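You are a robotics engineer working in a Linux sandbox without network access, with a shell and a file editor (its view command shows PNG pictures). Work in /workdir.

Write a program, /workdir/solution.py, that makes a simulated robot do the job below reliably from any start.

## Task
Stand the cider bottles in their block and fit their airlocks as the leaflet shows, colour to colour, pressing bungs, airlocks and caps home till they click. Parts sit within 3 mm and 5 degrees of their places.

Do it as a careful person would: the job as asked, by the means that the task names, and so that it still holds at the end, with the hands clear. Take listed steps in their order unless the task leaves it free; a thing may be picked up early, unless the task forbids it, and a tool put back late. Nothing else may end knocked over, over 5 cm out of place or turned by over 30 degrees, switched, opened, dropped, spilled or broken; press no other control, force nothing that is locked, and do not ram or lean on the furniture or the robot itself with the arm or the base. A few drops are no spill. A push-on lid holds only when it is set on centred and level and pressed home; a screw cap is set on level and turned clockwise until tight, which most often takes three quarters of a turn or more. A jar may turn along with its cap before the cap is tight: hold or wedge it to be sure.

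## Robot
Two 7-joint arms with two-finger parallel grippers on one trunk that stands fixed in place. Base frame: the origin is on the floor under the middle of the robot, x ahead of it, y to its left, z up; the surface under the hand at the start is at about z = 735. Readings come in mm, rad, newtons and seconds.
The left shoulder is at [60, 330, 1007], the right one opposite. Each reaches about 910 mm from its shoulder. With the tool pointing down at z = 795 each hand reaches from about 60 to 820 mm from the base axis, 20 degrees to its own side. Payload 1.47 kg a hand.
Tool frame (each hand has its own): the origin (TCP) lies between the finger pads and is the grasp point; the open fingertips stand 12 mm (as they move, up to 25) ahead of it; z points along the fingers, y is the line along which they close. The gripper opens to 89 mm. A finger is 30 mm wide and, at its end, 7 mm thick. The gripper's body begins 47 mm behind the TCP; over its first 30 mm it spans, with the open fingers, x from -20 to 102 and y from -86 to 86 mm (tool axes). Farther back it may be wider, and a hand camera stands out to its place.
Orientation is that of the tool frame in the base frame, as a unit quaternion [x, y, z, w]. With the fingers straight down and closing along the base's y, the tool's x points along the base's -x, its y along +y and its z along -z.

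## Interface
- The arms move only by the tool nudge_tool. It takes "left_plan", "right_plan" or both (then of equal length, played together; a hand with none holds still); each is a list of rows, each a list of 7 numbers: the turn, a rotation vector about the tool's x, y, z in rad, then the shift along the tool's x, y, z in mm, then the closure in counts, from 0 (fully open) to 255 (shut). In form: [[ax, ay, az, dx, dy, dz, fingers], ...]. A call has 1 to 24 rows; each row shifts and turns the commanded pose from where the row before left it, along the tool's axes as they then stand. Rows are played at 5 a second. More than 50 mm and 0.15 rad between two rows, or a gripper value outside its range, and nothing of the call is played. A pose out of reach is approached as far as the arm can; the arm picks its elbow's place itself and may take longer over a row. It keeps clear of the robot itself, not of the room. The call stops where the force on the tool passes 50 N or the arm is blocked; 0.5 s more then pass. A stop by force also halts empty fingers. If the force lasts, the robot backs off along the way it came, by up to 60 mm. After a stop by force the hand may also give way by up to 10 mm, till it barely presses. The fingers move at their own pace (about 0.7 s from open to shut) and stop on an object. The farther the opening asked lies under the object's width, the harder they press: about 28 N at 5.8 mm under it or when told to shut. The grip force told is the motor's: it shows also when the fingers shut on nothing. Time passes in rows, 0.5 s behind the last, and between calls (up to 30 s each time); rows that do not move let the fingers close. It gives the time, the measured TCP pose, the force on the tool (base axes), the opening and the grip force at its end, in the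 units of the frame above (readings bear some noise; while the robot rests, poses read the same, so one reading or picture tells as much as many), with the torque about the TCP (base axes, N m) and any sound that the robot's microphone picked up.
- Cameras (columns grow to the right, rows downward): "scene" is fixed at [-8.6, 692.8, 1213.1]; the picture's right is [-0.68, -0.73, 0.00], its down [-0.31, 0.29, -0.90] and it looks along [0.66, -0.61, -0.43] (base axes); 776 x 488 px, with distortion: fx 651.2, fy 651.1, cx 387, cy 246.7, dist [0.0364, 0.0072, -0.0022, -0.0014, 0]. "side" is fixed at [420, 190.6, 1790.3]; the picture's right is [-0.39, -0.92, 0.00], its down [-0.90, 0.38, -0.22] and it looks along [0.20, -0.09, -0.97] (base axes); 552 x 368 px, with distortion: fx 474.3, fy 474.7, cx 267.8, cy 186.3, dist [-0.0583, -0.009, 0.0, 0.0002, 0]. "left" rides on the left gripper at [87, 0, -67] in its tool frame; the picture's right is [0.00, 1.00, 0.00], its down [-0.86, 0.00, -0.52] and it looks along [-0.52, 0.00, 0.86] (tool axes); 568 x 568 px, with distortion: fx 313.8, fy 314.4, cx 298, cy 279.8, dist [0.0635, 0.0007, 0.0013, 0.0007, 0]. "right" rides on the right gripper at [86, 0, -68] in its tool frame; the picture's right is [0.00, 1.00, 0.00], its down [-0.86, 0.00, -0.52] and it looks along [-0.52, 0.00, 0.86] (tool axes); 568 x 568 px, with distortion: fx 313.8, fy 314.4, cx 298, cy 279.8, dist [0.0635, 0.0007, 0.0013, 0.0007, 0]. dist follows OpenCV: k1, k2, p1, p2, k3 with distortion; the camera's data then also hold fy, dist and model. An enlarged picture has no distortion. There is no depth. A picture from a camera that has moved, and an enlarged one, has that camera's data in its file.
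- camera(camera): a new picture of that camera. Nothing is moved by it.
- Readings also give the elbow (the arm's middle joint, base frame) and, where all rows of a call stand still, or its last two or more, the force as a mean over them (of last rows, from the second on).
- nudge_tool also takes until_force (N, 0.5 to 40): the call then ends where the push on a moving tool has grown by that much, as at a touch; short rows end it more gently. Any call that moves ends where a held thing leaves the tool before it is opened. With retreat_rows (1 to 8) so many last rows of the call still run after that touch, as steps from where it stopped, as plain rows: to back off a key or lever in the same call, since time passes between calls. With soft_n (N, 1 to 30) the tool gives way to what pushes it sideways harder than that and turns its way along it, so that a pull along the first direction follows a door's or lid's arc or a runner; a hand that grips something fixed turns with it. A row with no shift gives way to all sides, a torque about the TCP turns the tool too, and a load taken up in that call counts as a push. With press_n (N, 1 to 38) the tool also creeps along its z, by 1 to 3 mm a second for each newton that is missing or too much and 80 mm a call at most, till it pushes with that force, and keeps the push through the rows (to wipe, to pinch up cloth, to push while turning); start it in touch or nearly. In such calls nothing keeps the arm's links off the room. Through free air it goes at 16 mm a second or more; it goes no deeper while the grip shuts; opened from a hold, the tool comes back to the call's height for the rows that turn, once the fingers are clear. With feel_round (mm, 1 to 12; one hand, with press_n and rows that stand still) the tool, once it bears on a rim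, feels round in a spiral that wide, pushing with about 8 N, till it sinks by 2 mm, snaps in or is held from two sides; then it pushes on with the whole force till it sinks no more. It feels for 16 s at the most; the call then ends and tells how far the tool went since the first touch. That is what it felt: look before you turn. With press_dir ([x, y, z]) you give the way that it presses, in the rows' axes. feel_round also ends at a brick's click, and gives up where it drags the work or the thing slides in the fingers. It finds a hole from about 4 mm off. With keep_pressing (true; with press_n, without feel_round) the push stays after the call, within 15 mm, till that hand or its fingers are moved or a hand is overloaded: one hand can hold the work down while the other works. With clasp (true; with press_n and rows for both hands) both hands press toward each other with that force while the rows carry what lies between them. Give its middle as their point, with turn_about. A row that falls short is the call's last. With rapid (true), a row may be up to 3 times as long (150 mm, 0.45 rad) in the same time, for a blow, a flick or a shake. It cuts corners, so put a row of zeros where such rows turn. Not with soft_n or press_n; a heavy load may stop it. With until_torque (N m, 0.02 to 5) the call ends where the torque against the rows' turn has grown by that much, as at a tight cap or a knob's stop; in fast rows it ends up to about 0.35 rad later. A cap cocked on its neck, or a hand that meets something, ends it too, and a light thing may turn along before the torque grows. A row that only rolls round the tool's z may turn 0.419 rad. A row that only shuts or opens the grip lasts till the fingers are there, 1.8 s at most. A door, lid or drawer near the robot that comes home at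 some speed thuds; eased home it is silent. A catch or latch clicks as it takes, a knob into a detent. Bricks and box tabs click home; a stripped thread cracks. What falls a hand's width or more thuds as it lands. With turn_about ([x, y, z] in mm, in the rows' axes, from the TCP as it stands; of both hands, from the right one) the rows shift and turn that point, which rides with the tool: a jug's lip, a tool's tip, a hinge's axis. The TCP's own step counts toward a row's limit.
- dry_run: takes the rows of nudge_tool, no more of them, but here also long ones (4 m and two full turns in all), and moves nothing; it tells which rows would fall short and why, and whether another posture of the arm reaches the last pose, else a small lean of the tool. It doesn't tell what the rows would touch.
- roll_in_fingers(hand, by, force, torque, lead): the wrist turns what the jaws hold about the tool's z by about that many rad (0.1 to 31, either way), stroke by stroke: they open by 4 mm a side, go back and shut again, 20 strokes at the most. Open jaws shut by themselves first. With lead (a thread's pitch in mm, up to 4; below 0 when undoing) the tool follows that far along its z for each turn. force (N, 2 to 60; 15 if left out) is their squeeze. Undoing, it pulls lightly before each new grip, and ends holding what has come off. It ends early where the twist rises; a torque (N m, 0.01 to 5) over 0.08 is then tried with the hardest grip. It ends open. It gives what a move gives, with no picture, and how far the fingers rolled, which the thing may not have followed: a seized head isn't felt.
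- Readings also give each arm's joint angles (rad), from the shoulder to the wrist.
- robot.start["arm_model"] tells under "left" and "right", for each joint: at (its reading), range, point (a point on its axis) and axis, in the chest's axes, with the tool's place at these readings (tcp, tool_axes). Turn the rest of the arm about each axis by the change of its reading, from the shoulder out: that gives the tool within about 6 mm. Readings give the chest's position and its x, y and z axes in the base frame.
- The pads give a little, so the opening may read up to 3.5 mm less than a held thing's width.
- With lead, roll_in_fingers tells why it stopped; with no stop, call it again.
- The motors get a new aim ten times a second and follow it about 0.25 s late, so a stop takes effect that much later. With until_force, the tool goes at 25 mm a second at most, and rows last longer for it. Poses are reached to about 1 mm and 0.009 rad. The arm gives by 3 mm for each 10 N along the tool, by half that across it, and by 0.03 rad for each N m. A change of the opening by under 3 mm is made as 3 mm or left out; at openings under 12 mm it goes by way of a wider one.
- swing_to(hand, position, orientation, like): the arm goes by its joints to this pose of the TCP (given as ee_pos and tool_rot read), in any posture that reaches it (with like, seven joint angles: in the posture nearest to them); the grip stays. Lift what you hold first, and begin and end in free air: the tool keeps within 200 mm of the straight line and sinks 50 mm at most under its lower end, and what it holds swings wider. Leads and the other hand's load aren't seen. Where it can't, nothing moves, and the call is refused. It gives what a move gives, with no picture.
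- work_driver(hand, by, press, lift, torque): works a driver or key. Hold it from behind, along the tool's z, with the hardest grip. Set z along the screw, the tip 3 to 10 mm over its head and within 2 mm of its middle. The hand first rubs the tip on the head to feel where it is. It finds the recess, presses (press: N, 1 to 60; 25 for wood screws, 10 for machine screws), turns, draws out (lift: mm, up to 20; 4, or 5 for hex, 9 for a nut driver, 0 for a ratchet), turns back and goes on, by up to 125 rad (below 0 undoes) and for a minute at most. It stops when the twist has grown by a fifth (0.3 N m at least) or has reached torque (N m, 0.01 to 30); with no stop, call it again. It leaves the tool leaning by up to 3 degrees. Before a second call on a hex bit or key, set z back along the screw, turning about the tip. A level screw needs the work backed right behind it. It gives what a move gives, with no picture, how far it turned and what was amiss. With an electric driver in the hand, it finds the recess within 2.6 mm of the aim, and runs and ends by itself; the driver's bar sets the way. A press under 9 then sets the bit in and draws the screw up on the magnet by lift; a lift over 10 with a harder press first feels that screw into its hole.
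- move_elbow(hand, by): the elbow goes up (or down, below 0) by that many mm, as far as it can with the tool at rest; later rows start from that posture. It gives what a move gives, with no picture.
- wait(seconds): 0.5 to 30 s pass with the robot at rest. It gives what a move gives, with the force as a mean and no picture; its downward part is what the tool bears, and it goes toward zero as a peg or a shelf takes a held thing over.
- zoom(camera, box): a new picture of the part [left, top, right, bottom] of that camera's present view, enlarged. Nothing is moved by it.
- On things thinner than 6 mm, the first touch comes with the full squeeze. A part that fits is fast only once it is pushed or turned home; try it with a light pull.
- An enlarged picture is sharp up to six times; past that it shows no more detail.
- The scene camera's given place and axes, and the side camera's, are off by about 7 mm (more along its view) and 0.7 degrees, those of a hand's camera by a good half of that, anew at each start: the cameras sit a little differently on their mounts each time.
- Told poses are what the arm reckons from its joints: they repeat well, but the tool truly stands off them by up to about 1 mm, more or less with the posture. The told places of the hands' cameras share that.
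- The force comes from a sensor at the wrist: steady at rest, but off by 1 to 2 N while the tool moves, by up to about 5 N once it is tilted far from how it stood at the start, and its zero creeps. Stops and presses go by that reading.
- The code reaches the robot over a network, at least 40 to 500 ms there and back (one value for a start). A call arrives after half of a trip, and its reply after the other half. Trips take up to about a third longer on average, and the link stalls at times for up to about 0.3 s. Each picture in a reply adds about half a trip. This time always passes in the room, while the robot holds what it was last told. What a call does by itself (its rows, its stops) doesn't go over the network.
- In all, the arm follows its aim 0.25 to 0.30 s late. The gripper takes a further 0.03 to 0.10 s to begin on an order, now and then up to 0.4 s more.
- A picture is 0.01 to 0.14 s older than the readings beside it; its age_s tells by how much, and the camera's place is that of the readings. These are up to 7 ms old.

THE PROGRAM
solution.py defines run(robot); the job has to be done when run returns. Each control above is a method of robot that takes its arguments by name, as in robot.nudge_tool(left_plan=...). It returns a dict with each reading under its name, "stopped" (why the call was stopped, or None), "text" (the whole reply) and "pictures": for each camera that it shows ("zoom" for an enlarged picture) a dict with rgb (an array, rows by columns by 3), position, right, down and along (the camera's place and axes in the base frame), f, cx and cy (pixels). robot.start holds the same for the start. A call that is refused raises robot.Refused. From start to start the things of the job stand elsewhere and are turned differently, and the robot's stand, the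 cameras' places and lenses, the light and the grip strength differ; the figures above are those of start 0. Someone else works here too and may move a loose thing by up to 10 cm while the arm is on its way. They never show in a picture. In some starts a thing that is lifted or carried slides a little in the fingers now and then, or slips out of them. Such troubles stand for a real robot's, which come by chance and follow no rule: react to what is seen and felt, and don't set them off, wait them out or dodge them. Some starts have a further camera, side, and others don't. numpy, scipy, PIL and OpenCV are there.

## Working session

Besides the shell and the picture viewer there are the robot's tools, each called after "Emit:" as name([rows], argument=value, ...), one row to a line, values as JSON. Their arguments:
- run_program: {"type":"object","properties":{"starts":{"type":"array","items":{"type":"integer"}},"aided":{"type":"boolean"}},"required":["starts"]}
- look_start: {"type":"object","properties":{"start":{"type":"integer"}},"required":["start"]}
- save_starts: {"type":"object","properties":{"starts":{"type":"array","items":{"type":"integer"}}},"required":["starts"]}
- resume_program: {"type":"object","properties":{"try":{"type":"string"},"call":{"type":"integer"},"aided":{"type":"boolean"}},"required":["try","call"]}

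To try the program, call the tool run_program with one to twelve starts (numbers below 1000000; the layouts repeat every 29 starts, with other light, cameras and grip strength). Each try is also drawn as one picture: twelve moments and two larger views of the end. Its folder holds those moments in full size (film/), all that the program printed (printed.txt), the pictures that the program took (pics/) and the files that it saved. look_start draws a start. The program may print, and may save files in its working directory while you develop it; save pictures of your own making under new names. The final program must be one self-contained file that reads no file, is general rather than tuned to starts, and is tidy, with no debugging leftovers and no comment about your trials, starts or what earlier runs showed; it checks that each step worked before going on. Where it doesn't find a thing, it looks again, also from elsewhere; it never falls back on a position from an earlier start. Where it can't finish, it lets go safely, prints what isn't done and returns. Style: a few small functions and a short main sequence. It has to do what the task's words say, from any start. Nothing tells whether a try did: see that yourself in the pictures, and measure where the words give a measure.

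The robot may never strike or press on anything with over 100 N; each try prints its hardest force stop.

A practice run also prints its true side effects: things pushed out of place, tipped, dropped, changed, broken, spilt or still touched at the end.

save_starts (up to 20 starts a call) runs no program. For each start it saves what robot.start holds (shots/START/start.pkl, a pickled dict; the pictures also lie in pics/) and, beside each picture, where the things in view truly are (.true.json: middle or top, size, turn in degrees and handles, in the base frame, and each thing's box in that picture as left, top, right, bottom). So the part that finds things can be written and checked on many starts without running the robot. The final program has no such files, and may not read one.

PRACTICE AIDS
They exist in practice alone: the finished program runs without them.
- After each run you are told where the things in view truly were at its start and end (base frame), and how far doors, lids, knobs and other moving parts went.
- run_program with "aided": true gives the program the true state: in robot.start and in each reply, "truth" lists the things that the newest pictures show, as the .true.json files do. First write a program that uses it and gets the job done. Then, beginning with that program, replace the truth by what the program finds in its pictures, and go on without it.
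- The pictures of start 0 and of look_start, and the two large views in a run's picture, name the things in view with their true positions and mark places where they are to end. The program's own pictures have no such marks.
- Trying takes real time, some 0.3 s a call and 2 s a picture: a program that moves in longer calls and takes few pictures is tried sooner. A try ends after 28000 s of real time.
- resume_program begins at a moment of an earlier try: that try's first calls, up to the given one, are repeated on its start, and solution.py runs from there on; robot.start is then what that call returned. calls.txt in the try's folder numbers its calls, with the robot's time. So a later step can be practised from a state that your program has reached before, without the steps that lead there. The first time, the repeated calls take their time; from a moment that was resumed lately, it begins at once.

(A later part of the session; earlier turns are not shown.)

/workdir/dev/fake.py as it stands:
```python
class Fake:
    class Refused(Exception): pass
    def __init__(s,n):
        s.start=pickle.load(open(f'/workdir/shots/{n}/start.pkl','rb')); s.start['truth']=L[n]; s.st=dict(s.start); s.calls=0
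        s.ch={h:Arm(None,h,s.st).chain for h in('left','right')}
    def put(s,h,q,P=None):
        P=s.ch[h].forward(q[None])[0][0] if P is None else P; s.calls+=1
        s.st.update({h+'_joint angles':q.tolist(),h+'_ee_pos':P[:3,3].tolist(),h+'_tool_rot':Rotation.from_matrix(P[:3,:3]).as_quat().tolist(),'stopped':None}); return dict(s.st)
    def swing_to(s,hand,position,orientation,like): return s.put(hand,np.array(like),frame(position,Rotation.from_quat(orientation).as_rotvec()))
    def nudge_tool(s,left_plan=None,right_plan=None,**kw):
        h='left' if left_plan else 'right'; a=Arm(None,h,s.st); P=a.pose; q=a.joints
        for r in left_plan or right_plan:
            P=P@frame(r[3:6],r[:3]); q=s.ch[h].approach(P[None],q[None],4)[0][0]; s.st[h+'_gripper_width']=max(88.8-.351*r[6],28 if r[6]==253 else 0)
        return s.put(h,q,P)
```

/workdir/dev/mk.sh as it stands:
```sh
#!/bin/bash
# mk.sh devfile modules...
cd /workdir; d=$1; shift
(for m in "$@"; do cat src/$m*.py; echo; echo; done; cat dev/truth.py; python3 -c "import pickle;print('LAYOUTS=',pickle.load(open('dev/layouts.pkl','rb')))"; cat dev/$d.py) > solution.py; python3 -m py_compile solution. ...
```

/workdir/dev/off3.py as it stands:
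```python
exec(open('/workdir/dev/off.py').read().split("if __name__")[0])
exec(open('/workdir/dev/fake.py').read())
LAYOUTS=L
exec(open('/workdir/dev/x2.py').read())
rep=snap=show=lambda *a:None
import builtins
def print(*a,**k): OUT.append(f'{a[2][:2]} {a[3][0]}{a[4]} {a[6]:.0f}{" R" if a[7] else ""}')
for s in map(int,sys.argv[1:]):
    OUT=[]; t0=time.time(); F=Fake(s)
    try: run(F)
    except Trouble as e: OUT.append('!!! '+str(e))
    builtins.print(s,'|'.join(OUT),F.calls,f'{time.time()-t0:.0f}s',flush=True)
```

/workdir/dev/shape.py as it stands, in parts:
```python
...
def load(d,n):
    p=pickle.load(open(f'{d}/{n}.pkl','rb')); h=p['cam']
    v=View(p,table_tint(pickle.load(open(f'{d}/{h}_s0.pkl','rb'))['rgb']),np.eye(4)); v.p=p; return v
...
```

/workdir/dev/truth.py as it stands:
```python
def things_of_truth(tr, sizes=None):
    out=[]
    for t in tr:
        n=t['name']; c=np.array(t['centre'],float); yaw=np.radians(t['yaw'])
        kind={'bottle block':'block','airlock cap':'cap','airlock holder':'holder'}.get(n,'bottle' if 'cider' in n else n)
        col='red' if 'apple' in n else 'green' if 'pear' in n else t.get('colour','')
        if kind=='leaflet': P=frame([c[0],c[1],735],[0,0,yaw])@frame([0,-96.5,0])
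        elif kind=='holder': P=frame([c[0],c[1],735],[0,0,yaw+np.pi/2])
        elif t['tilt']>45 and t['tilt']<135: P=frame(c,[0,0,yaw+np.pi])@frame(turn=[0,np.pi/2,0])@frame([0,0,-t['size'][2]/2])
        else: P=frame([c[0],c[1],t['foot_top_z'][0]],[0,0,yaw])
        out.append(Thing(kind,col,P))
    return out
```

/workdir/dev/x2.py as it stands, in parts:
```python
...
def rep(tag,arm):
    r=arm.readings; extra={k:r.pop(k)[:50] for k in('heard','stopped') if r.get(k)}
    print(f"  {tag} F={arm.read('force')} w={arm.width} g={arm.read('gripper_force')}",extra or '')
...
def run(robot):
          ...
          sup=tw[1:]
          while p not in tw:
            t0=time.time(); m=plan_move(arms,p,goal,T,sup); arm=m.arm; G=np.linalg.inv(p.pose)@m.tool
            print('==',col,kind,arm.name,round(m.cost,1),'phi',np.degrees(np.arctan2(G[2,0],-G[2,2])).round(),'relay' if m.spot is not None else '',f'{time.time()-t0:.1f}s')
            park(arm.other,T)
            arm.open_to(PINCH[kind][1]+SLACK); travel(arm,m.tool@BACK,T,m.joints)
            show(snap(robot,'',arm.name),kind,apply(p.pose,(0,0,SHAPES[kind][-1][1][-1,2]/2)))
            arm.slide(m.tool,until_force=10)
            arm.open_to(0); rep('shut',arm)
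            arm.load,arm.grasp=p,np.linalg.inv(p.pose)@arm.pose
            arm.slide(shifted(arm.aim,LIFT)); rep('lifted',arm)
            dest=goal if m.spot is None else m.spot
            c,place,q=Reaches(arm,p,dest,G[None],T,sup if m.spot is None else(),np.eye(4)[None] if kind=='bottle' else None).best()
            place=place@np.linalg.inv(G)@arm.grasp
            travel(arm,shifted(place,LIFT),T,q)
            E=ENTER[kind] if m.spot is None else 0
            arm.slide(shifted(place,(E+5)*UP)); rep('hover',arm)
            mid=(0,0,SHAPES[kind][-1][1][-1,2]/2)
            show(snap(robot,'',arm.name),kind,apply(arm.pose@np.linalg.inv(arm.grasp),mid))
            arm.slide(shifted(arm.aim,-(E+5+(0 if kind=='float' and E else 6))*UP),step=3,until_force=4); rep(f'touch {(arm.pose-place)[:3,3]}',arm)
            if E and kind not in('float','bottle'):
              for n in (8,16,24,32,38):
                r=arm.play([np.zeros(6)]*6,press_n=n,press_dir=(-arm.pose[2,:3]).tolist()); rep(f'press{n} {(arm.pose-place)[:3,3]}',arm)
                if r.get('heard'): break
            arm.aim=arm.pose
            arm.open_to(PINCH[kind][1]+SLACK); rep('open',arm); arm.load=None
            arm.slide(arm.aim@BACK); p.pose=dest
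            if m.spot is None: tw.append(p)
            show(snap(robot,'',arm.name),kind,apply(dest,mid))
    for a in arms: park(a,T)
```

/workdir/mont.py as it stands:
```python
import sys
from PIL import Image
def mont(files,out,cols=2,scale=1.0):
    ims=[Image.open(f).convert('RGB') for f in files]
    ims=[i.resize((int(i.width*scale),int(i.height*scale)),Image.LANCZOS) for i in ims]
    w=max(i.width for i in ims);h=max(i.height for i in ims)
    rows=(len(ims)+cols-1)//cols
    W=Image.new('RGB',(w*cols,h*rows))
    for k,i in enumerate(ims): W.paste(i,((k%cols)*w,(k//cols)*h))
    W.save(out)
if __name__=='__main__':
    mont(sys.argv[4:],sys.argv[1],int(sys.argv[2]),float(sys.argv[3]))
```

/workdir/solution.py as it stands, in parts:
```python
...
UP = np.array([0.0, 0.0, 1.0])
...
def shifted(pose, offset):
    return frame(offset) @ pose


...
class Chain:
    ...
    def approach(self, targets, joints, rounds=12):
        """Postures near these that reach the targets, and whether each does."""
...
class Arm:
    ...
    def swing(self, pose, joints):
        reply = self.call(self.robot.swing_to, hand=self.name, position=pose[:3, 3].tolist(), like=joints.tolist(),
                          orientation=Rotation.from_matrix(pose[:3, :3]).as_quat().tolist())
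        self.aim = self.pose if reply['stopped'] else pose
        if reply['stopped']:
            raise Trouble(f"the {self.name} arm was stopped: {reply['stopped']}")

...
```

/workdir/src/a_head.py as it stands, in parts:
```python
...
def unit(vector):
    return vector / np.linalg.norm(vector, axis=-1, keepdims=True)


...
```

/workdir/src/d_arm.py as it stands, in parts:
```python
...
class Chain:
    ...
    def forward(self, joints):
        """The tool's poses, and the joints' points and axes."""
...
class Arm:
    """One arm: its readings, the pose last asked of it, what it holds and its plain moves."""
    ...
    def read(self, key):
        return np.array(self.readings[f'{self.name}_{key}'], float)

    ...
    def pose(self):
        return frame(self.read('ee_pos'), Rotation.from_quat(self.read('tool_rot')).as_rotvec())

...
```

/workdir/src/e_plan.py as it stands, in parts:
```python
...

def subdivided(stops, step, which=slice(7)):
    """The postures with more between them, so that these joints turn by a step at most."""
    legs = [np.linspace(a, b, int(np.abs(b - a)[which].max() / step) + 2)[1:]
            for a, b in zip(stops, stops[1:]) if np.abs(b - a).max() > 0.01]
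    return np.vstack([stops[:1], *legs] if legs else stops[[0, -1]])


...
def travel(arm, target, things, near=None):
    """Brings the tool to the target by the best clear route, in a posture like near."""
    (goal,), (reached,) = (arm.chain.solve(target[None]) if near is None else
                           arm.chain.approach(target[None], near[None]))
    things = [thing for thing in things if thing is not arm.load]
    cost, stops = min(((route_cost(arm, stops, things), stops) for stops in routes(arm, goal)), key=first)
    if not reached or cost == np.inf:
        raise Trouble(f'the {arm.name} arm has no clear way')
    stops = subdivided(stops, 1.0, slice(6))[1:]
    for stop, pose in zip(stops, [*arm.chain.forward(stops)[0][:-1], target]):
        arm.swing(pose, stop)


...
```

```bash
cd /workdir; head -75 runs/009_start9/printed.txt | cut -c1-130; tail -5 runs/009_start23/calls.txt
```

```text
== red bottle right 0.4 phi 15.0  1.0s
   truth [710.0, 9.0, 810.0] 94.0 0 [735.0, 885.0] want [710.   9. 810.]
  shut F=[-0.1  0.7  0.3] w=26.5 g=27.5 
  lifted F=[ 0.2  0.2 -4.3] w=26.5 g=27.8 
  hover F=[ 0.   0.4 -4.5] w=26.5 g=27.9 
   truth [555.0, -111.0, 861.0] -142.0 0 [786.0, 936.0] want [ 554.5 -110.2  860.9]
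  touch [-0.1  0.2 -0.1] F=[-0.1  0.2 -2.4] w=26.5 g=27.1 {'stopped': 'stopped in row 16 (right hand): the force on the t'}
  open F=[-0.1  0.5  0.2] w=36.3 g=0.0 
   truth [554.0, -111.0, 822.0] -142.0 0 [747.0, 897.0] want [ 554.7 -110.1  822. ]
== green bottle right 0.3 phi 0.0  0.9s
   truth [650.0, -305.0, 810.0] 81.0 0 [735.0, 885.0] want [ 650. -305.  810.]
  shut F=[0.6 0.1 0.6] w=26.5 g=27.6 
  lifted F=[ 0.3  0.2 -4.2] w=26.5 g=28.0 
  hover F=[-0.2  0.1 -4.1] w=26.5 g=28.0 
   truth [467.0, -179.0, 861.0] -142.0 0 [786.0, 936.0] want [ 466.8 -179.   860.9]
  touch [ 0.1 -0.6  0. ] F=[ 0.1  0.5 -2.2] w=26.5 g=27.5 {'stopped': 'stopped in row 16 (right hand): the force on the t'}
  open F=[0.1 0.4 0.3] w=36.3 g=0.0 
   truth [467.0, -180.0, 822.0] -142.0 0 [747.0, 897.0] want [ 466.4 -179.   822. ]
== red bung left 2.5 phi -45.0  0.8s
   truth [783.0, 169.0, 750.0] 24.0 0 [735.0, 765.0] want [783. 169. 750.]
  shut F=[ 0.2 -0.5 -1. ] w=0.0 g=20.9 
  lifted F=[ 0.1 -0.6 -0.8] w=0.0 g=21.6 
  hover F=[-0.1 -0.4  0. ] w=0.0 g=21.6 
  touch [ 0.3 -0.6  4.2] F=[-0.6 -1.5 -0.3] w=0.0 g=20.9 {'stopped': 'stopped in row 9 (left hand): the force on the too'}
  press8 [ 0.5 -1.   3.2] F=[-1.4 -0.7  8.2] w=0.0 g=22.0 
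  press16 [ 1.4 -1.7  2.3] F=[-2.5  0.7 16.7] w=0.0 g=21.7 
  press24 [ 0.8 -4.7 -4. ] F=[-3.  -1.9 23.3] w=0.0 g=22.3 
  press32 [ 1.1 -5.6 -4.1] F=[-4.8 -1.  31.8] w=0.0 g=22.3 
  press38 [ 2.2 -6.2 -4.3] F=[-5.2 -0.6 37.9] w=0.0 g=22.4 
  open F=[-0.9 -1.1  1.9] w=37.1 g=1.8 
== green bung right 0.5 phi 15.0  1.0s
   truth [747.0, -182.0, 750.0] -173.0 0 [735.0, 765.0] want [ 747. -182.  750.]
  shut F=[-0.2  0.6  1. ] w=21.4 g=27.9 
  lifted F=[-0.4  0.3 -0.1] w=21.4 g=27.2 
  hover F=[-0.5  0.3  0.3] w=21.4 g=28.1 
   truth [466.0, -180.0, 918.0] 129.0 1 [902.0, 933.0] want [ 466.2 -179.5  917.4]
  touch [-0.1 -0.4  0.2] F=[-0.4  0.3  0.9] w=21.4 g=27.8 {'stopped': 'stopped in row 9 (right hand): the force on the to'}
  press8 [ 0.6 -0.   0.1] F=[-2.7 -0.4  8.1] w=21.4 g=27.4 
  press16 [ 1.4  0.7 -0.4] F=[-4.2 -1.4 14.8] w=21.4 g=27.8 
  press24 [ 2.6  1.2 -1.9] F=[-6.  -2.7 23.4] w=21.4 g=28.0 
  press32 [ 3.5  2.1 -2.1] F=[-7.5 -3.3 32. ] w=21.4 g=28.0 
  press38 [ 4.1  2.7 -2.1] F=[-8.8 -4.2 37.5] w=21.4 g=28.1 
  open F=[-0.6  0.2  0.4] w=38.2 g=0.1 
== red airlock left 2.0 phi -60.0  0.2s
   truth [734.0, 316.0, 753.0] 44.0 90 [735.0, 771.0] want [734. 316. 753.]
  shut F=[-0.3 -1.  -0.5] w=35.5 g=28.1 
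  lifted F=[-0.5 -0.9 -0.9] w=35.5 g=27.6 
  hover F=[-0.3 -1.2 -0.6] w=35.5 g=27.6 
   truth [554.0, -110.0, 955.0] 67.0 1 [917.0, 993.0] want [ 554.4 -109.8  953.4]
  touch [0.3 0.5 4.1] F=[-0.4 -0.9  0.4] w=35.5 g=27.9 {'stopped': 'stopped in row 10 (left hand): the force on the to'}
  press8 [0.4 0.  4. ] F=[-1.2  0.5  8.1] w=35.5 g=27.3 
  press16 [ 0.5 -0.8  3.9] F=[-2.2  0.9 15.5] w=35.5 g=27.7 
  press24 [ 0.6 -1.2  3.7] F=[-3.2  2.  23.2] w=35.5 g=27.1 
  press32 [-0.7 -3.9  0.6] F=[-4.2 -0.1 29.3] w=35.5 g=27.9 
  press38 [ -2.4  -7.5 -10. ] F=[-4.9 -4.9 30.3] w=35.5 g=27.7 
  open F=[-0.1 -1.2 -0.1] w=45.6 g=0.0 
== green airlock right 2.0 phi 60.0  0.4s
   truth [454.0, -387.0, 753.0] -152.0 90 [735.0, 771.0] want [ 454. -387.  753.]
  shut F=[-1.3  0.6  0. ] w=35.5 g=27.3 
  lifted F=[-1.2  0.7 -0.4] w=35.5 g=28.0 
  hover F=[ 0.2  0.7 -0.5] w=35.1 g=27.9 
   truth [466.0, -179.0, 953.0] -67.0 0 [916.0, 991.0] want [ 466.3 -179.6  953.2]
  touch [-0.4  0.4 -5.9] F=[ 0.   0.6 -0.3] w=35.1 g=28.3 
  press8 [ -0.4   0.  -19. ] F=[-2.9 -0.6 11.3] w=35.1 g=28.0 
  press16 [ -0.8   0.6 -19.7] F=[-4.2 -0.3 13.9] w=35.1 g=27.9 
  press24 [ -0.4   1.2 -20.5] F=[-6.4 -0.7 22.2] w=35.1 g=28.0 
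  press32 [ -2.2   2.7 -28.1] F=[-9.3  1.8 23.7] w=34.7 g=28.0 
  press38 [ -2.3   3.2 -33.7] F=[-12.6   0.8  37.6] w=34.7 g=27.9 
  open F=[-0.2  0.9 -0.7] w=44.9 g=0.0 
== red float right 0.3 phi 0.0  0.7s
   truth [705.0, -128.0, 752.0] 65.0 0 [735.0, 770.0] want [ 705.  -128.   752.5]
  shut F=[-0.7  0.6  0.9] w=22.6 g=27.9 
  lifted F=[-0.8  0.1 -0.2] w=22.6 g=27.8 
  hover F=[-0.3  0.7  0.5] w=22.6 g=28.2 
   truth [555.0, -111.0, 988.0] 128.0 0 [971.0, 1006.0] want [ 554.9 -110.   988.1]
81 139.2 s camera
82 142.4 s nudge_tool
83 144.1 s nudge_tool
84 145.6 s nudge_tool
85 148.0 s swing_to
```

View /workdir/runs/009_start9/film.png

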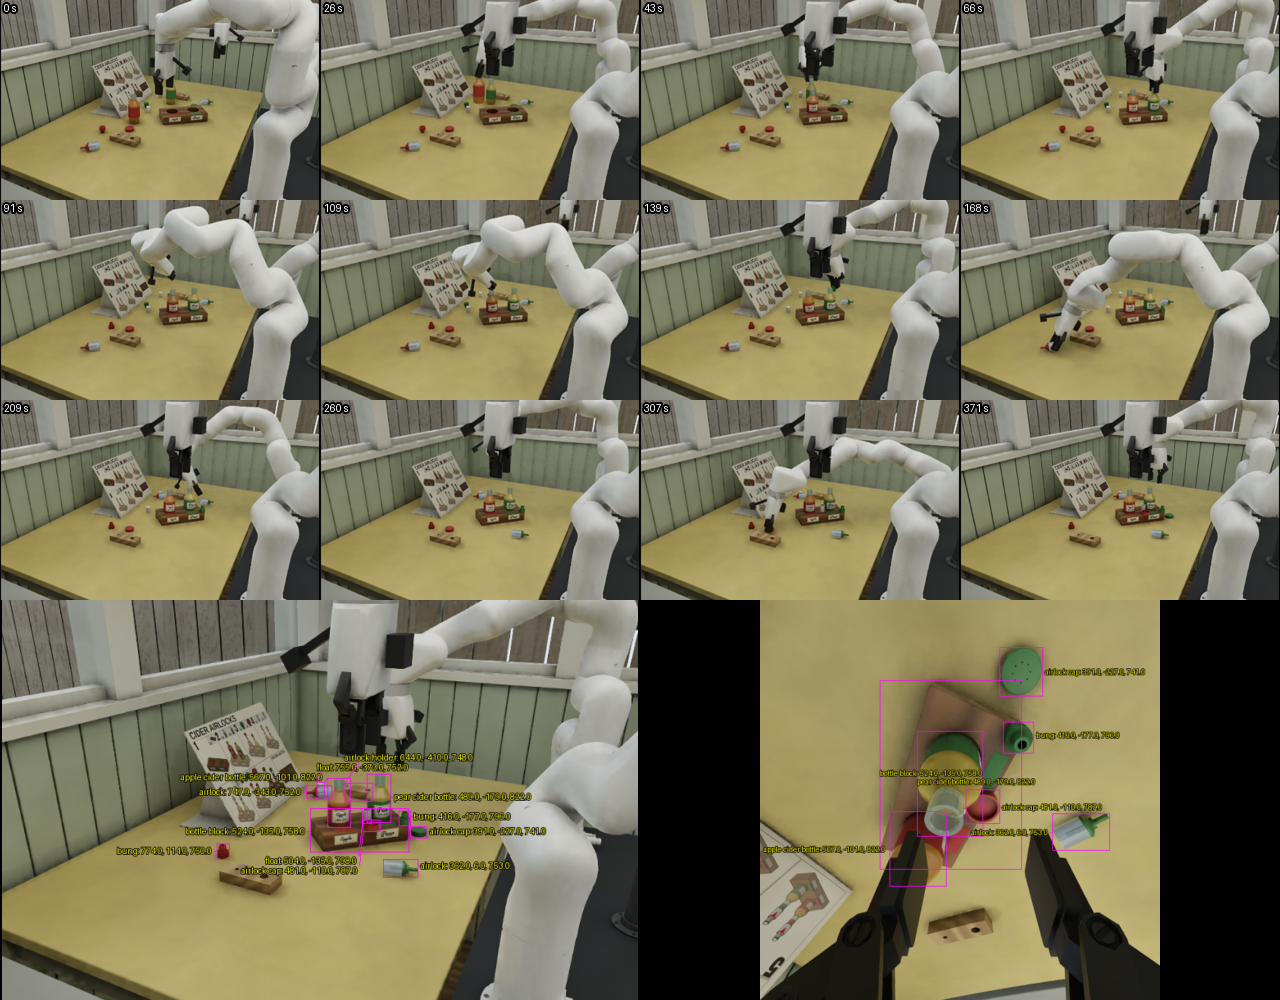

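```bash
cd /workdir; sed -n 28,62p runs/009_start9/calls.txt | tr '\n' ';'; ls runs/009_start9/pics | head -20; cd runs/009_start9/pics; python3 /workdir/mont.py /workdir/m.png 4 0.6 $(ls *.png | grep -v 000_ | sed -n 7,14p)
```

```text
28 56.6 s swing_to;29 59.9 s swing_to;30 61.0 s swing_to;31 62.2 s nudge_tool;32 62.4 s camera;33 66.5 s nudge_tool;34 67.7 s nudge_tool;35 69.4 s nudge_tool;36 69.6 s camera;37 72.5 s swing_to;38 73.8 s nudge_tool;39 76.5 s swing_to;40 79.0 s swing_to;41 79.2 s camera;42 82.5 s nudge_tool;43 83.8 s nudge_tool;44 85.4 s nudge_tool;45 87.3 s swing_to;46 89.3 s swing_to;47 90.5 s swing_to;48 91.9 s nudge_tool;49 92.1 s camera;50 94.9 s nudge_tool;51 96.9 s nudge_tool;52 98.8 s nudge_tool;53 100.8 s nudge_tool;54 102.7 s nudge_tool;55 104.7 s nudge_tool;56 109.0 s nudge_tool;57 111.6 s nudge_tool;58 111.8 s camera;59 115.3 s swing_to;60 117.9 s swing_to;61 118.9 s nudge_tool;62 121.3 s swing_to;000_left.json
000_left.png
000_right.json
000_right.png
000_scene.json
000_scene.png
000_side.json
000_side.png
009_right.json
009_right.png
022_right.json
022_right.png
027_right.json
027_right.png
032_right.json
032_right.png
042_right.json
042_right.png
047_right.json
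047_right.png
```

View /workdir/m.png

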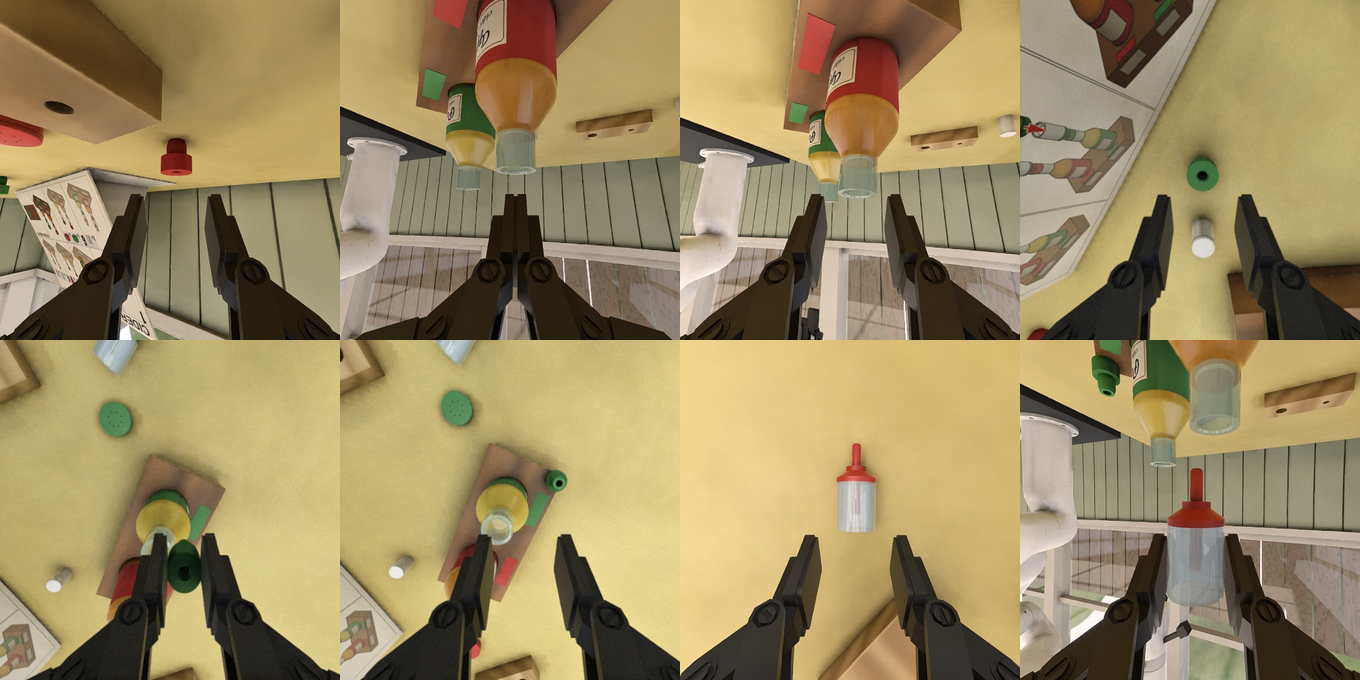

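```bash
cd /workdir; cat > dev/x3.py <<'E'
np.set_printoptions(precision=1,suppress=True,linewidth=220)
def run(robot):
    r=robot.nudge_tool(left_plan=[[0,0,0,0,0,0,144]])
    for i in range(4):
        r=robot.nudge_tool(left_plan=[[0,0,0,0,0,15,144]],until_force=10); print(r['left_ee_pos'],r['left_force'],r['stopped'])
        r=robot.camera(camera='left'); print([(t['centre'],t['tilt']) for t in r['truth'] if t['name']=='bung'])
    for c in (165,180,200,255):
        r=robot.nudge_tool(left_plan=[[0,0,0,0,0,0,c]]); print(c,r['left_gripper_width'],r['left_gripper_force'])
        r=robot.camera(camera='left'); print([(t['centre'],t['tilt']) for t in r['truth'] if t['name']=='bung'])
E
cp dev/x3.py solution.py; sed -i '1i import numpy as np' solution.py
```

```text
(no output)
```

Emit:
resume_program(try="runs/009_start9", call=41, aided=true)

```text
start 9: the program ran to its end; ended at 94 s after 17 calls; force stops 0; side effects: none; picture: runs/010_start9/film.png
truly, at the start (base frame, mm): bottle block middle [507.0, -140.0, 758.0], turned -142.0 degrees; apple cider bottle middle [710.0, 9.0, 810.0], turned 94.0 degrees; float middle [705.0, -128.0, 752.0], turned 65.0 degrees; pear cider bottle middle [650.0, -305.0, 810.0], turned 81.0 degrees; float middle [748.0, -366.0, 752.0], turned -20.0 degrees; bung middle [783.0, 169.0, 750.0], turned 24.0 degrees; airlock middle [734.0, 316.0, 753.0], turned 44.0 degrees; airlock cap middle [685.0, 93.0, 741.0], turned 22.0 degrees; bung middle [747.0, -182.0, 750.0], turned -173.0 degrees; airlock middle [454.0, -387.0, 753.0], turned -152.0 degrees; airlock cap middle [507.0, -314.0, 741.0], turned 4.0 degrees; airlock holder middle [644.0, 190.0, 748.0], turned -90.0 degrees; airlock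 holder middle [644.0, -410.0, 748.0], turned -90.0 degrees
truly, at the end (base frame, mm): bottle block middle [507.0, -140.0, 758.0], turned -142.0 degrees; apple cider bottle middle [554.0, -111.0, 822.0], turned -142.0 degrees; float middle [705.0, -128.0, 752.0], turned 65.0 degrees; pear cider bottle middle [467.0, -180.0, 822.0], turned -142.0 degrees; float middle [748.0, -366.0, 752.0], turned -20.0 degrees; bung middle [774.0, 114.0, 750.0], turned -47.0 degrees; airlock middle [734.0, 316.0, 753.0], turned 44.0 degrees; airlock cap middle [685.0, 93.0, 741.0], turned 22.0 degrees; bung middle [747.0, -182.0, 750.0], turned -173.0 degrees; airlock middle [454.0, -387.0, 753.0], turned -152.0 degrees; airlock cap middle [507.0, -314.0, 741.0], turned 4.0 degrees; airlock holder middle [644.0, 190.0, 748.0], turned -90.0 degrees; leaflet middle [906.0, -193.0, 868.0], turned -85.0 degrees
[745.9, 195.6, 804.0] [0.3, -0.7, -0.5] None
[([774.0, 114.0, 750.0], 180), ([747.0, -182.0, 750.0], 0)]
[754.4, 189.3, 792.6] [0.2, -0.5, -0.6] None
[([774.0, 114.0, 750.0], 180), ([747.0, -182.0, 750.0], 0)]
[763.0, 184.0, 781.9] [0.6, -0.5, -0.8] None
[([774.0, 114.0, 750.0], 180), ([747.0, -182.0, 750.0], 0)]
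[771.9, 177.4, 771.9] [0.2, -0.5, -0.6] None
[([774.0, 114.0, 750.0], 180), ([747.0, -182.0, 750.0], 0)]
165 31.2 0.2
[([774.0, 114.0, 750.0], 180), ([747.0, -182.0, 750.0], 0)]
180 26.1 0.0
[([774.0, 114.0, 750.0], 180), ([747.0, -182.0, 750.0], 0)]
200 19.1 0.0
[([774.0, 114.0, 750.0], 180), ([747.0, -182.0, 750.0], 0)]
255 0.0 21.3
[([774.0, 114.0, 750.0], 180), ([747.0, -182.0, 750.0], 0)]
```

```bash
cd /workdir; ls runs/010_start9 runs/010_start9/film runs/010_start9/pics | tr '\n' ' '; cat runs/010_start9/calls.txt | tail -20 | tr '\n' ';'; cd runs/010_start9/pics; python3 /workdir/mont.py /workdir/m.png 3 0.6 $(ls *left.png | tail -9 | head -3)
```

```text
runs/010_start9: calls.txt film film.png pics printed.txt solution.py  runs/010_start9/film: 00_0s.png 01_6s.png 02_20s.png 03_26s.png 04_38s.png 05_43s.png 06_55s.png 07_60s.png 08_72s.png 09_79s.png 10_92s.png 11_94s.png  runs/010_start9/pics: 055_left.json 055_left.png 058_left.json 058_left.png 060_left.json 060_left.png 063_left.json 063_left.png 065_left.json 065_left.png 067_left.json 067_left.png 069_left.json 069_left.png 072_left.json 072_left.png 074_left.json 074_left.png 39 76.5 s swing_to;40 79.0 s swing_to;41 79.2 s camera;42 80.3 s nudge_tool;43 81.6 s nudge_tool;44 81.9 s camera;45 83.3 s nudge_tool;46 83.6 s camera;47 85.0 s nudge_tool;48 85.3 s camera;49 86.8 s nudge_tool;50 87.0 s camera;51 88.3 s nudge_tool;52 88.5 s camera;53 89.8 s nudge_tool;54 90.0 s camera;55 91.5 s nudge_tool;56 91.8 s camera;57 93.0 s nudge_tool;58 93.3 s camera;
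```

View /workdir/m.png

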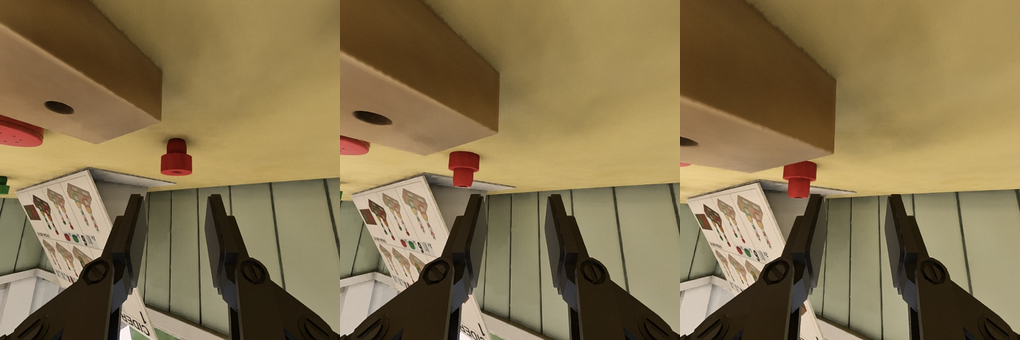

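```bash
cd /workdir; cat > dev/off5.py <<'E'
exec(open('/workdir/dev/off3.py').read().split("for s in map")[0])
np.set_printoptions(precision=2)
_s=Arm.swing
def sw(s,pose,q):
    if s.load and s.load.kind=='airlock' and s.load.colour=='red':
        path=np.linspace(s.joints,q,20); P=s.chain.forward(path)[0][:,:3,3]; d=unit(P[-1]-P[0]); r=P-P[0]
        builtins.print(s.joints,q,pose[:3,3],'dev',np.linalg.norm(r-np.outer(r@d,d),axis=1).max().round(),'sink',(min(P[0,2],P[-1,2])-P[:,2].min()).round())
    _s(s,pose,q)
Arm.swing=sw; OUT=[]; run(Fake(23))
E
python3 dev/off5.py
```

```text
[ 0.27  0.89 -0.17  1.2  -0.44  1.13  1.85] [ 0.33  0.28 -0.18  1.67 -0.5   1.27  1.8 ] [ 613.43  348.55 1000.  ] dev 15.0 sink 0.0
[ 0.33  0.28 -0.18  1.67 -0.5   1.27  1.8 ] [ 0.85  0.45 -0.3   1.64 -1.07  1.06 -1.26] [ 673.13  112.48 1010.42] dev 19.0 sink 0.0
[ 0.85  0.45 -0.3   1.64 -1.07  1.06 -1.26] [ 0.78  0.78 -0.25  1.14 -0.94  1.14 -1.43] [ 741.14   58.6  1010.42] dev 5.0 sink 0.0
```

```bash
cd /workdir; cat > dev/x3.py <<'E'
np.set_printoptions(precision=2,suppress=True,linewidth=220)
def run(robot):
    rd={**START,**robot.start}; print('arm_model' in robot.start); a=Arm(robot,'left',rd); a.closure=253
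    q0=a.joints; q1=np.array([ 0.85,0.45,-0.3,1.64,-1.07,1.06,-1.26])
    def t(tag,q,dz=0,back=True):
        P=shifted(a.chain.forward(q[None])[0][0],dz*UP); q=a.chain.approach(P[None],q[None])[0][0]; t0=rd['time_s']
        try: a.swing(P,q); print(tag,'ok',round(rd['time_s']-t0,1),a.joints-q)
        except Trouble as e: print(tag,e); return
        if back:
            try: a.swing(a.chain.forward(q0[None])[0][0],q0)
            except Trouble as e: print('back',e)
    t('same',q1); t('up60',q1,60); t('half',(q0+q1)/2,0,False); t('rest',q1,0,False); t('q7',np.r_[q0[:6],-1.26],0,False)
E
cat > dev/mkr.sh <<'E'
#!/bin/bash
cd /workdir; s=$1; shift; dev/mk.sh "$@"; python3 -c "
import pickle;d=pickle.load(open('shots/$s/start.pkl','rb'));print('START=',{'arm_model':d['arm_model']})" >> solution.py
E
chmod +x dev/mkr.sh; dev/mkr.sh 23 x3 a b c d e
```

```text
(no output)
```

Emit:
resume_program(try="runs/009_start23", call=85, aided=true)

```text
start 23: the program ran to its end; ended at 156 s after 5 calls; force stops 0; side effects: cider apple airlock is still touched; picture: runs/011_start23/film.png
truly, at the start (base frame, mm): bottle block middle [698.0, 79.0, 758.0], turned 176.0 degrees; apple cider bottle middle [491.0, 145.0, 810.0], turned 168.0 degrees; float middle [600.0, 225.0, 752.0], turned -165.0 degrees; pear cider bottle middle [749.0, -65.0, 810.0], turned -172.0 degrees; float middle [560.0, -107.0, 752.0], turned -79.0 degrees; bung middle [655.0, 292.0, 750.0], turned -9.0 degrees; airlock middle [732.0, 353.0, 753.0], turned 85.0 degrees; airlock cap middle [736.0, 201.0, 741.0], turned -164.0 degrees; bung middle [503.0, 66.0, 750.0], turned -152.0 degrees; airlock middle [641.0, -57.0, 753.0], turned -104.0 degrees; airlock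 cap middle [468.0, 3.0, 741.0], turned -24.0 degrees; airlock holder middle [694.0, -160.0, 748.0], turned -90.0 degrees
truly, at the end (base frame, mm): bottle block middle [698.0, 79.0, 758.0], turned 176.0 degrees; apple cider bottle middle [755.0, 69.0, 822.0], turned 177.0 degrees; float middle [600.0, 225.0, 752.0], turned -165.0 degrees; pear cider bottle middle [642.0, 78.0, 822.0], turned 176.0 degrees; float middle [560.0, -107.0, 752.0], turned -79.0 degrees; bung middle [755.0, 69.0, 896.0], turned -57.0 degrees; airlock middle [614.0, 350.0, 969.0], turned -83.0 degrees; airlock cap middle [736.0, 201.0, 741.0], turned -164.0 degrees; bung middle [642.0, 78.0, 896.0], turned 157.0 degrees; airlock middle [641.0, -57.0, 753.0], turned -104.0 degrees; airlock cap middle [468.0, 3.0, 741.0], turned -24.0 degrees; airlock holder middle [694.0, 440.0, 748.0], turned -90.0 degrees
True
same the left arm refused: it found no way there; nothing moved
up60 the left arm refused: it found no way there; nothing moved
half ok 3.0 [-0.01  0.    0.02 -0.   -0.    0.01  0.01]
rest ok 2.7 [-0.02 -0.    0.02 -0.   -0.01  0.01 -0.  ]
q7 ok 1.7 [ 0.  0. -0.  0. -0.  0. -0.]
```

```bash
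cd /workdir; python3 - <<'E'
s=open('src/e_plan.py').read()
s=s.replace("""def subdivided(stops, step, which=slice(7)):
    \"\"\"The postures with more between them, so that these joints turn by a step at most.\"\"\"
    legs = [np.linspace(a, b, int(np.abs(b - a)[which].max() / step) + 2)[1:]""","""def subdivided(stops, step):
    \"\"\"The postures with more between them, so that no joint turns by more than a step.\"\"\"
    legs = [np.linspace(a, b, int(np.abs(b - a).max() / step) + 2)[1:]""")
s=s.replace("subdivided(stops, 1.0, slice(6))[1:]","subdivided(stops, 1.2)[1:]")
open('src/e_plan.py','w').write(s)
s=open('dev/x2.py').read()
s=s.replace("rep('shut',arm)\n","rep('shut',arm)\n            if arm.width<5: return\n")
s=s.replace("press_dir=(-arm.pose[2,:3]).tolist())","press_dir=(-arm.pose[2,:3]).tolist(),**({'soft_n':2} if col=='green' else {}))")
s=s.replace("rep(f'press{n} {(arm.pose-place)[:3,3]}',arm)","rep(f'press{n} {(arm.pose-place)[:3,3]} {np.degrees(Rotation.from_matrix(arm.pose[:3,:3]@place[:3,:3].T).as_rotvec())}',arm)")
s=s.replace("if r.get('heard'): break","if r.get('heard') or (arm.pose-place)[2,3]<-12: break")
open('dev/x2.py','w').write(s)
E
dev/mk.sh x2 a b c d e
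```

```text
(no output)
```

Emit:
run_program(starts=[23], aided=true)

```text
start 23: the program ran to its end; ended at 344 s after 203 calls; force stops 0; side effects: none; picture: runs/012_start23/film.png
truly, at the start (base frame, mm): bottle block middle [698.0, 79.0, 758.0], turned 176.0 degrees; apple cider bottle middle [491.0, 145.0, 810.0], turned 168.0 degrees; float middle [600.0, 225.0, 752.0], turned -165.0 degrees; pear cider bottle middle [749.0, -65.0, 810.0], turned -172.0 degrees; float middle [560.0, -107.0, 752.0], turned -79.0 degrees; bung middle [655.0, 292.0, 750.0], turned -9.0 degrees; airlock middle [732.0, 353.0, 753.0], turned 85.0 degrees; airlock cap middle [736.0, 201.0, 741.0], turned -164.0 degrees; bung middle [503.0, 66.0, 750.0], turned -152.0 degrees; airlock middle [641.0, -57.0, 753.0], turned -104.0 degrees; airlock cap middle [468.0, 3.0, 741.0], turned -24.0 degrees; airlock holder middle [694.0, -160.0, 748.0], turned -90.0 degrees
truly, at the end (base frame, mm): bottle block middle [698.0, 79.0, 758.0], turned 176.0 degrees; apple cider bottle middle [755.0, 70.0, 822.0], turned 177.0 degrees; float middle [753.0, 69.0, 942.0], turned -54.0 degrees; pear cider bottle middle [642.0, 77.0, 822.0], turned 177.0 degrees; float middle [642.0, 77.0, 942.0], turned -67.0 degrees; bung middle [755.0, 70.0, 896.0], turned -58.0 degrees; airlock middle [755.0, 70.0, 928.0], turned -140.0 degrees; airlock cap middle [755.0, 70.0, 963.0], turned -110.0 degrees; bung middle [642.0, 77.0, 896.0], turned 157.0 degrees; airlock middle [642.0, 77.0, 928.0], turned -122.0 degrees; airlock cap middle [642.0, 77.0, 963.0], turned -48.0 degrees
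shut F=[0.  0.  0.3] w=22.3 g=28.1 
  lifted F=[-0.3  0.1 -0.3] w=22.3 g=27.9 
  hover F=[-0.4  0.2  0.1] w=22.0 g=28.0 
   truth [753.0, 70.0, 992.0] -55.0 5 [973.0, 1011.0] want [753.5  69.2 988.5]
  touch [ 0.1 -0.3  0.2] F=[-0.2  0.   0.1] w=22.0 g=27.7 
  open F=[-0.1  0.1  0.2] w=31.9 g=0.1 
   truth [753.0, 69.0, 942.0] -54.0 0 [925.0, 960.0] want [753.5  69.3 961.5]
== green float left 0.5 phi 15.0  0.9s
   truth [560.0, -107.0, 752.0] -79.0 0 [735.0, 770.0] want [ 560.  -107.   752.5]
  shut F=[-0.3  0.1  0.1] w=22.9 g=28.0 
  lifted F=[-0.2  0.   0. ] w=22.9 g=28.1 
  hover F=[-0.2  0.1  0. ] w=22.9 g=28.0 
   truth [641.0, 77.0, 989.0] -64.0 0 [971.0, 1006.0] want [641.5  77.6 988.7]
  touch [-0.1  0.3 -0.8] F=[-0.1  0.2 -0.2] w=22.9 g=28.2 
  open F=[0.  0.2 0.1] w=32.8 g=0.1 
   truth [641.0, 77.0, 942.0] -67.0 0 [925.0, 960.0] want [641.7  77.1 961.5]
== red cap left 1.0 phi 30.0  0.3s
   truth [736.0, 201.0, 741.0] -164.0 0 [735.0, 748.0] want [736.  201.  741.5]
  shut F=[-0.2  0.   2.3] w=42.0 g=27.9 
  lifted F=[-0.1  0.1 -0.1] w=42.0 g=27.9 
  hover F=[-0.1  0.  -0.2] w=42.0 g=28.1 
   truth [754.0, 69.0, 978.0] -109.0 0 [971.0, 984.0] want [753.5  68.6 978.1]
  touch [ 0.3 -0.1  3.3] F=[-0.1  0.   0.8] w=42.0 g=27.4 {'stopped': 'stopped in row 8 (left hand): the force on the too'}
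  press8 [ 0.8 -0.2  3.2] [-0.2 -0.4  0.1] F=[-1.6  0.3  7.8] w=42.0 g=27.8 
  press16 [ 1.5 -0.4  2.7] [-0.3 -1.2  0.2] F=[-2.2  1.1 15.2] w=42.0 g=27.2 
  press24 [ 2.1 -1.3  1.8] [-0.7 -1.8  0.2] F=[-3.2  0.8 23.7] w=42.0 g=27.8 {'heard': 'snap'}
  open F=[-0.3 -0.1 -0.1] w=51.9 g=0.1 
   truth [755.0, 70.0, 963.0] -110.0 0 [957.0, 970.0] want [753.5  69.3 961.5]
== green cap left 0.4 phi 0.0  0.6s
   truth [468.0, 3.0, 741.0] -24.0 0 [735.0, 748.0] want [468.    3.  741.5]
  shut F=[-0.1  0.   0.1] w=42.9 g=28.1 
  lifted F=[ 0.2 -0.2 -0.3] w=42.9 g=27.9 
  hover F=[ 0.  -0.3 -0.1] w=42.9 g=27.2 
   truth [642.0, 77.0, 978.0] -49.0 0 [972.0, 985.0] want [641.9  77.1 978.2]
  touch [ 0.2 -0.3  3. ] F=[-0.3  0.1  0.4] w=42.9 g=27.9 {'stopped': 'stopped in row 8 (left hand): the force on the too'}
  press8 [ 0.4 -0.3  2.8] [-0.2 -0.5  0.1] F=[-0.9  0.1  8.5] w=42.9 g=28.1 
  press16 [ 0.8 -0.4  2.7] [-0.3 -1.   0.1] F=[-1.8  1.2 16.3] w=42.9 g=28.3 
  press24 [ 0.5 -0.3 -4.2] [-0.3 -1.2  0. ] F=[-0.7  0.7 19. ] w=42.9 g=26.9 {'heard': 'snap'}
  open F=[-0.1 -0.3 -0.2] w=52.5 g=0.0 
   truth [642.0, 77.0, 963.0] -48.0 0 [957.0, 970.0] want [641.7  77.1 961.5]
```

```bash
cd /workdir; grep -E "==|press|touch|truth" runs/012_start23/printed.txt | sed -n 11,62p | cut -c1-120; cd runs/012_start23/pics; python3 /workdir/mont.py /workdir/m.png 4 0.6 $(ls *.png | grep -v 000_ | tail -12)
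```

```text
== red bung left 0.5 phi 15.0  0.8s
   truth [655.0, 292.0, 750.0] -9.0 0 [735.0, 765.0] want [655. 292. 750.]
   truth [753.0, 70.0, 918.0] -62.0 0 [903.0, 933.0] want [753.1  69.3 917.4]
  touch [ 0.2 -0.1  0.9] F=[0.  0.3 1.4] w=28.1 g=27.9 {'stopped': 'stopped in row 9 (left hand): the force on the too'}
  press8 [ 0.3 -0.1  0.7] [-0.3 -0.4  0.2] F=[-1.3  0.6  7.2] w=28.1 g=27.7 
  press16 [ 1.3 -0.5  0.7] [-0.5 -1.1  0.2] F=[-2.7  1.5 15.7] w=28.1 g=27.8 
  press24 [ 2.3 -1.3 -3.4] [-0.6 -1.5  0.1] F=[-3.5  1.4 20.7] w=27.5 g=27.8 {'heard': 'snap'}
   truth [754.0, 70.0, 896.0] -58.0 0 [881.0, 911.0] want [753.5  69.3 896. ]
== green bung left 0.4 phi 0.0  1.3s
   truth [503.0, 66.0, 750.0] -152.0 0 [735.0, 765.0] want [503.  66. 750.]
   truth [642.0, 76.0, 918.0] 157.0 1 [903.0, 933.0] want [641.7  76.4 917.5]
  touch [-0.3  0.1  0.8] F=[-0.6  0.6  0.8] w=27.5 g=27.8 {'stopped': 'stopped in row 10 (left hand): the force on the t
  press8 [ 0.  -0.3  0.7] [ 0.2 -0.3 -0.1] F=[-1.7  1.6  7.4] w=27.5 g=28.0 
  press16 [ 0.  -0.4  0.4] [-0.  -0.7 -0.1] F=[-2.8  2.  15.8] w=27.5 g=28.5 
  press24 [-0.7  0.1 -1. ] [-0.3 -1.1 -0.1] F=[-2.6  1.3 22.5] w=27.5 g=27.7 {'heard': 'snap'}
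   truth [641.0, 77.0, 896.0] 156.0 0 [881.0, 911.0] want [641.7  77.1 896. ]
== red airlock left 1.9 phi -60.0  0.3s
   truth [732.0, 353.0, 753.0] 85.0 90 [735.0, 771.0] want [732. 353. 753.]
   truth [754.0, 69.0, 954.0] -140.0 1 [916.0, 991.0] want [753.1  69.2 953.4]
  touch [ 0.5 -0.3  1.1] F=[-0.6  0.4  0.8] w=35.7 g=28.0 {'stopped': 'stopped in row 11 (left hand): the force on the t
  press8 [ 0.3 -0.2  0.7] [-0.  -0.4  0.3] F=[-0.7  0.1  8.4] w=35.7 g=27.2 
  press16 [ 0.6 -0.4  0. ] [ 0.1 -0.8  0.3] F=[-3.   0.9 15.6] w=35.7 g=28.0 
  press24 [ 1.  -0.2 -0.7] [ 0.2 -1.4  0.3] F=[-5.   1.3 23.6] w=35.7 g=27.6 {'heard': 'snap'}
   truth [754.0, 69.0, 928.0] -140.0 0 [891.0, 966.0] want [753.5  69.3 928.5]
== green airlock left 2.9 phi -90.0  0.1s
   truth [641.0, -57.0, 753.0] -104.0 90 [735.0, 771.0] want [641. -57. 753.]
   truth [642.0, 78.0, 952.0] -123.0 0 [914.0, 990.0] want [642.2  77.3 953.1]
  touch [ 0.3 -1.   2.5] F=[-0.6 -0.4  0.7] w=35.7 g=27.9 {'stopped': 'stopped in row 11 (left hand): the force on the t
  press8 [ 0.4 -1.1  2.2] [ 0.  -0.3  0.2] F=[-2.3 -0.3  8.1] w=35.7 g=27.5 
  press16 [-0.  -1.   0.8] [ 0.1 -0.7  0.2] F=[-2.5 -1.1 15. ] w=35.7 g=28.0 {'heard': 'snap'}
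   truth [642.0, 77.0, 928.0] -123.0 0 [891.0, 966.0] want [641.7  77.1 928.5]
== red float left 0.9 phi 30.0  0.6s
   truth [600.0, 225.0, 752.0] -165.0 0 [735.0, 770.0] want [600.  225.  752.5]
   truth [753.0, 70.0, 992.0] -55.0 5 [973.0, 1011.0] want [753.5  69.2 988.5]
  touch [ 0.1 -0.3  0.2] F=[-0.2  0.   0.1] w=22.0 g=27.7 
   truth [753.0, 69.0, 942.0] -54.0 0 [925.0, 960.0] want [753.5  69.3 961.5]
== green float left 0.5 phi 15.0  0.9s
   truth [560.0, -107.0, 752.0] -79.0 0 [735.0, 770.0] want [ 560.  -107.   752.5]
   truth [641.0, 77.0, 989.0] -64.0 0 [971.0, 1006.0] want [641.5  77.6 988.7]
  touch [-0.1  0.3 -0.8] F=[-0.1  0.2 -0.2] w=22.9 g=28.2 
   truth [641.0, 77.0, 942.0] -67.0 0 [925.0, 960.0] want [641.7  77.1 961.5]
== red cap left 1.0 phi 30.0  0.3s
   truth [736.0, 201.0, 741.0] -164.0 0 [735.0, 748.0] want [736.  201.  741.5]
   truth [754.0, 69.0, 978.0] -109.0 0 [971.0, 984.0] want [753.5  68.6 978.1]
  touch [ 0.3 -0.1  3.3] F=[-0.1  0.   0.8] w=42.0 g=27.4 {'stopped': 'stopped in row 8 (left hand): the force on the to
  press8 [ 0.8 -0.2  3.2] [-0.2 -0.4  0.1] F=[-1.6  0.3  7.8] w=42.0 g=27.8 
  press16 [ 1.5 -0.4  2.7] [-0.3 -1.2  0.2] F=[-2.2  1.1 15.2] w=42.0 g=27.2 
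  press24 [ 2.1 -1.3  1.8] [-0.7 -1.8  0.2] F=[-3.2  0.8 23.7] w=42.0 g=27.8 {'heard': 'snap'}
   truth [755.0, 70.0, 963.0] -110.0 0 [957.0, 970.0] want [753.5  69.3 961.5]
== green cap left 0.4 phi 0.0  0.6s
   truth [468.0, 3.0, 741.0] -24.0 0 [735.0, 748.0] want [468.    3.  741.5]
   truth [642.0, 77.0, 978.0] -49.0 0 [972.0, 985.0] want [641.9  77.1 978.2]
```

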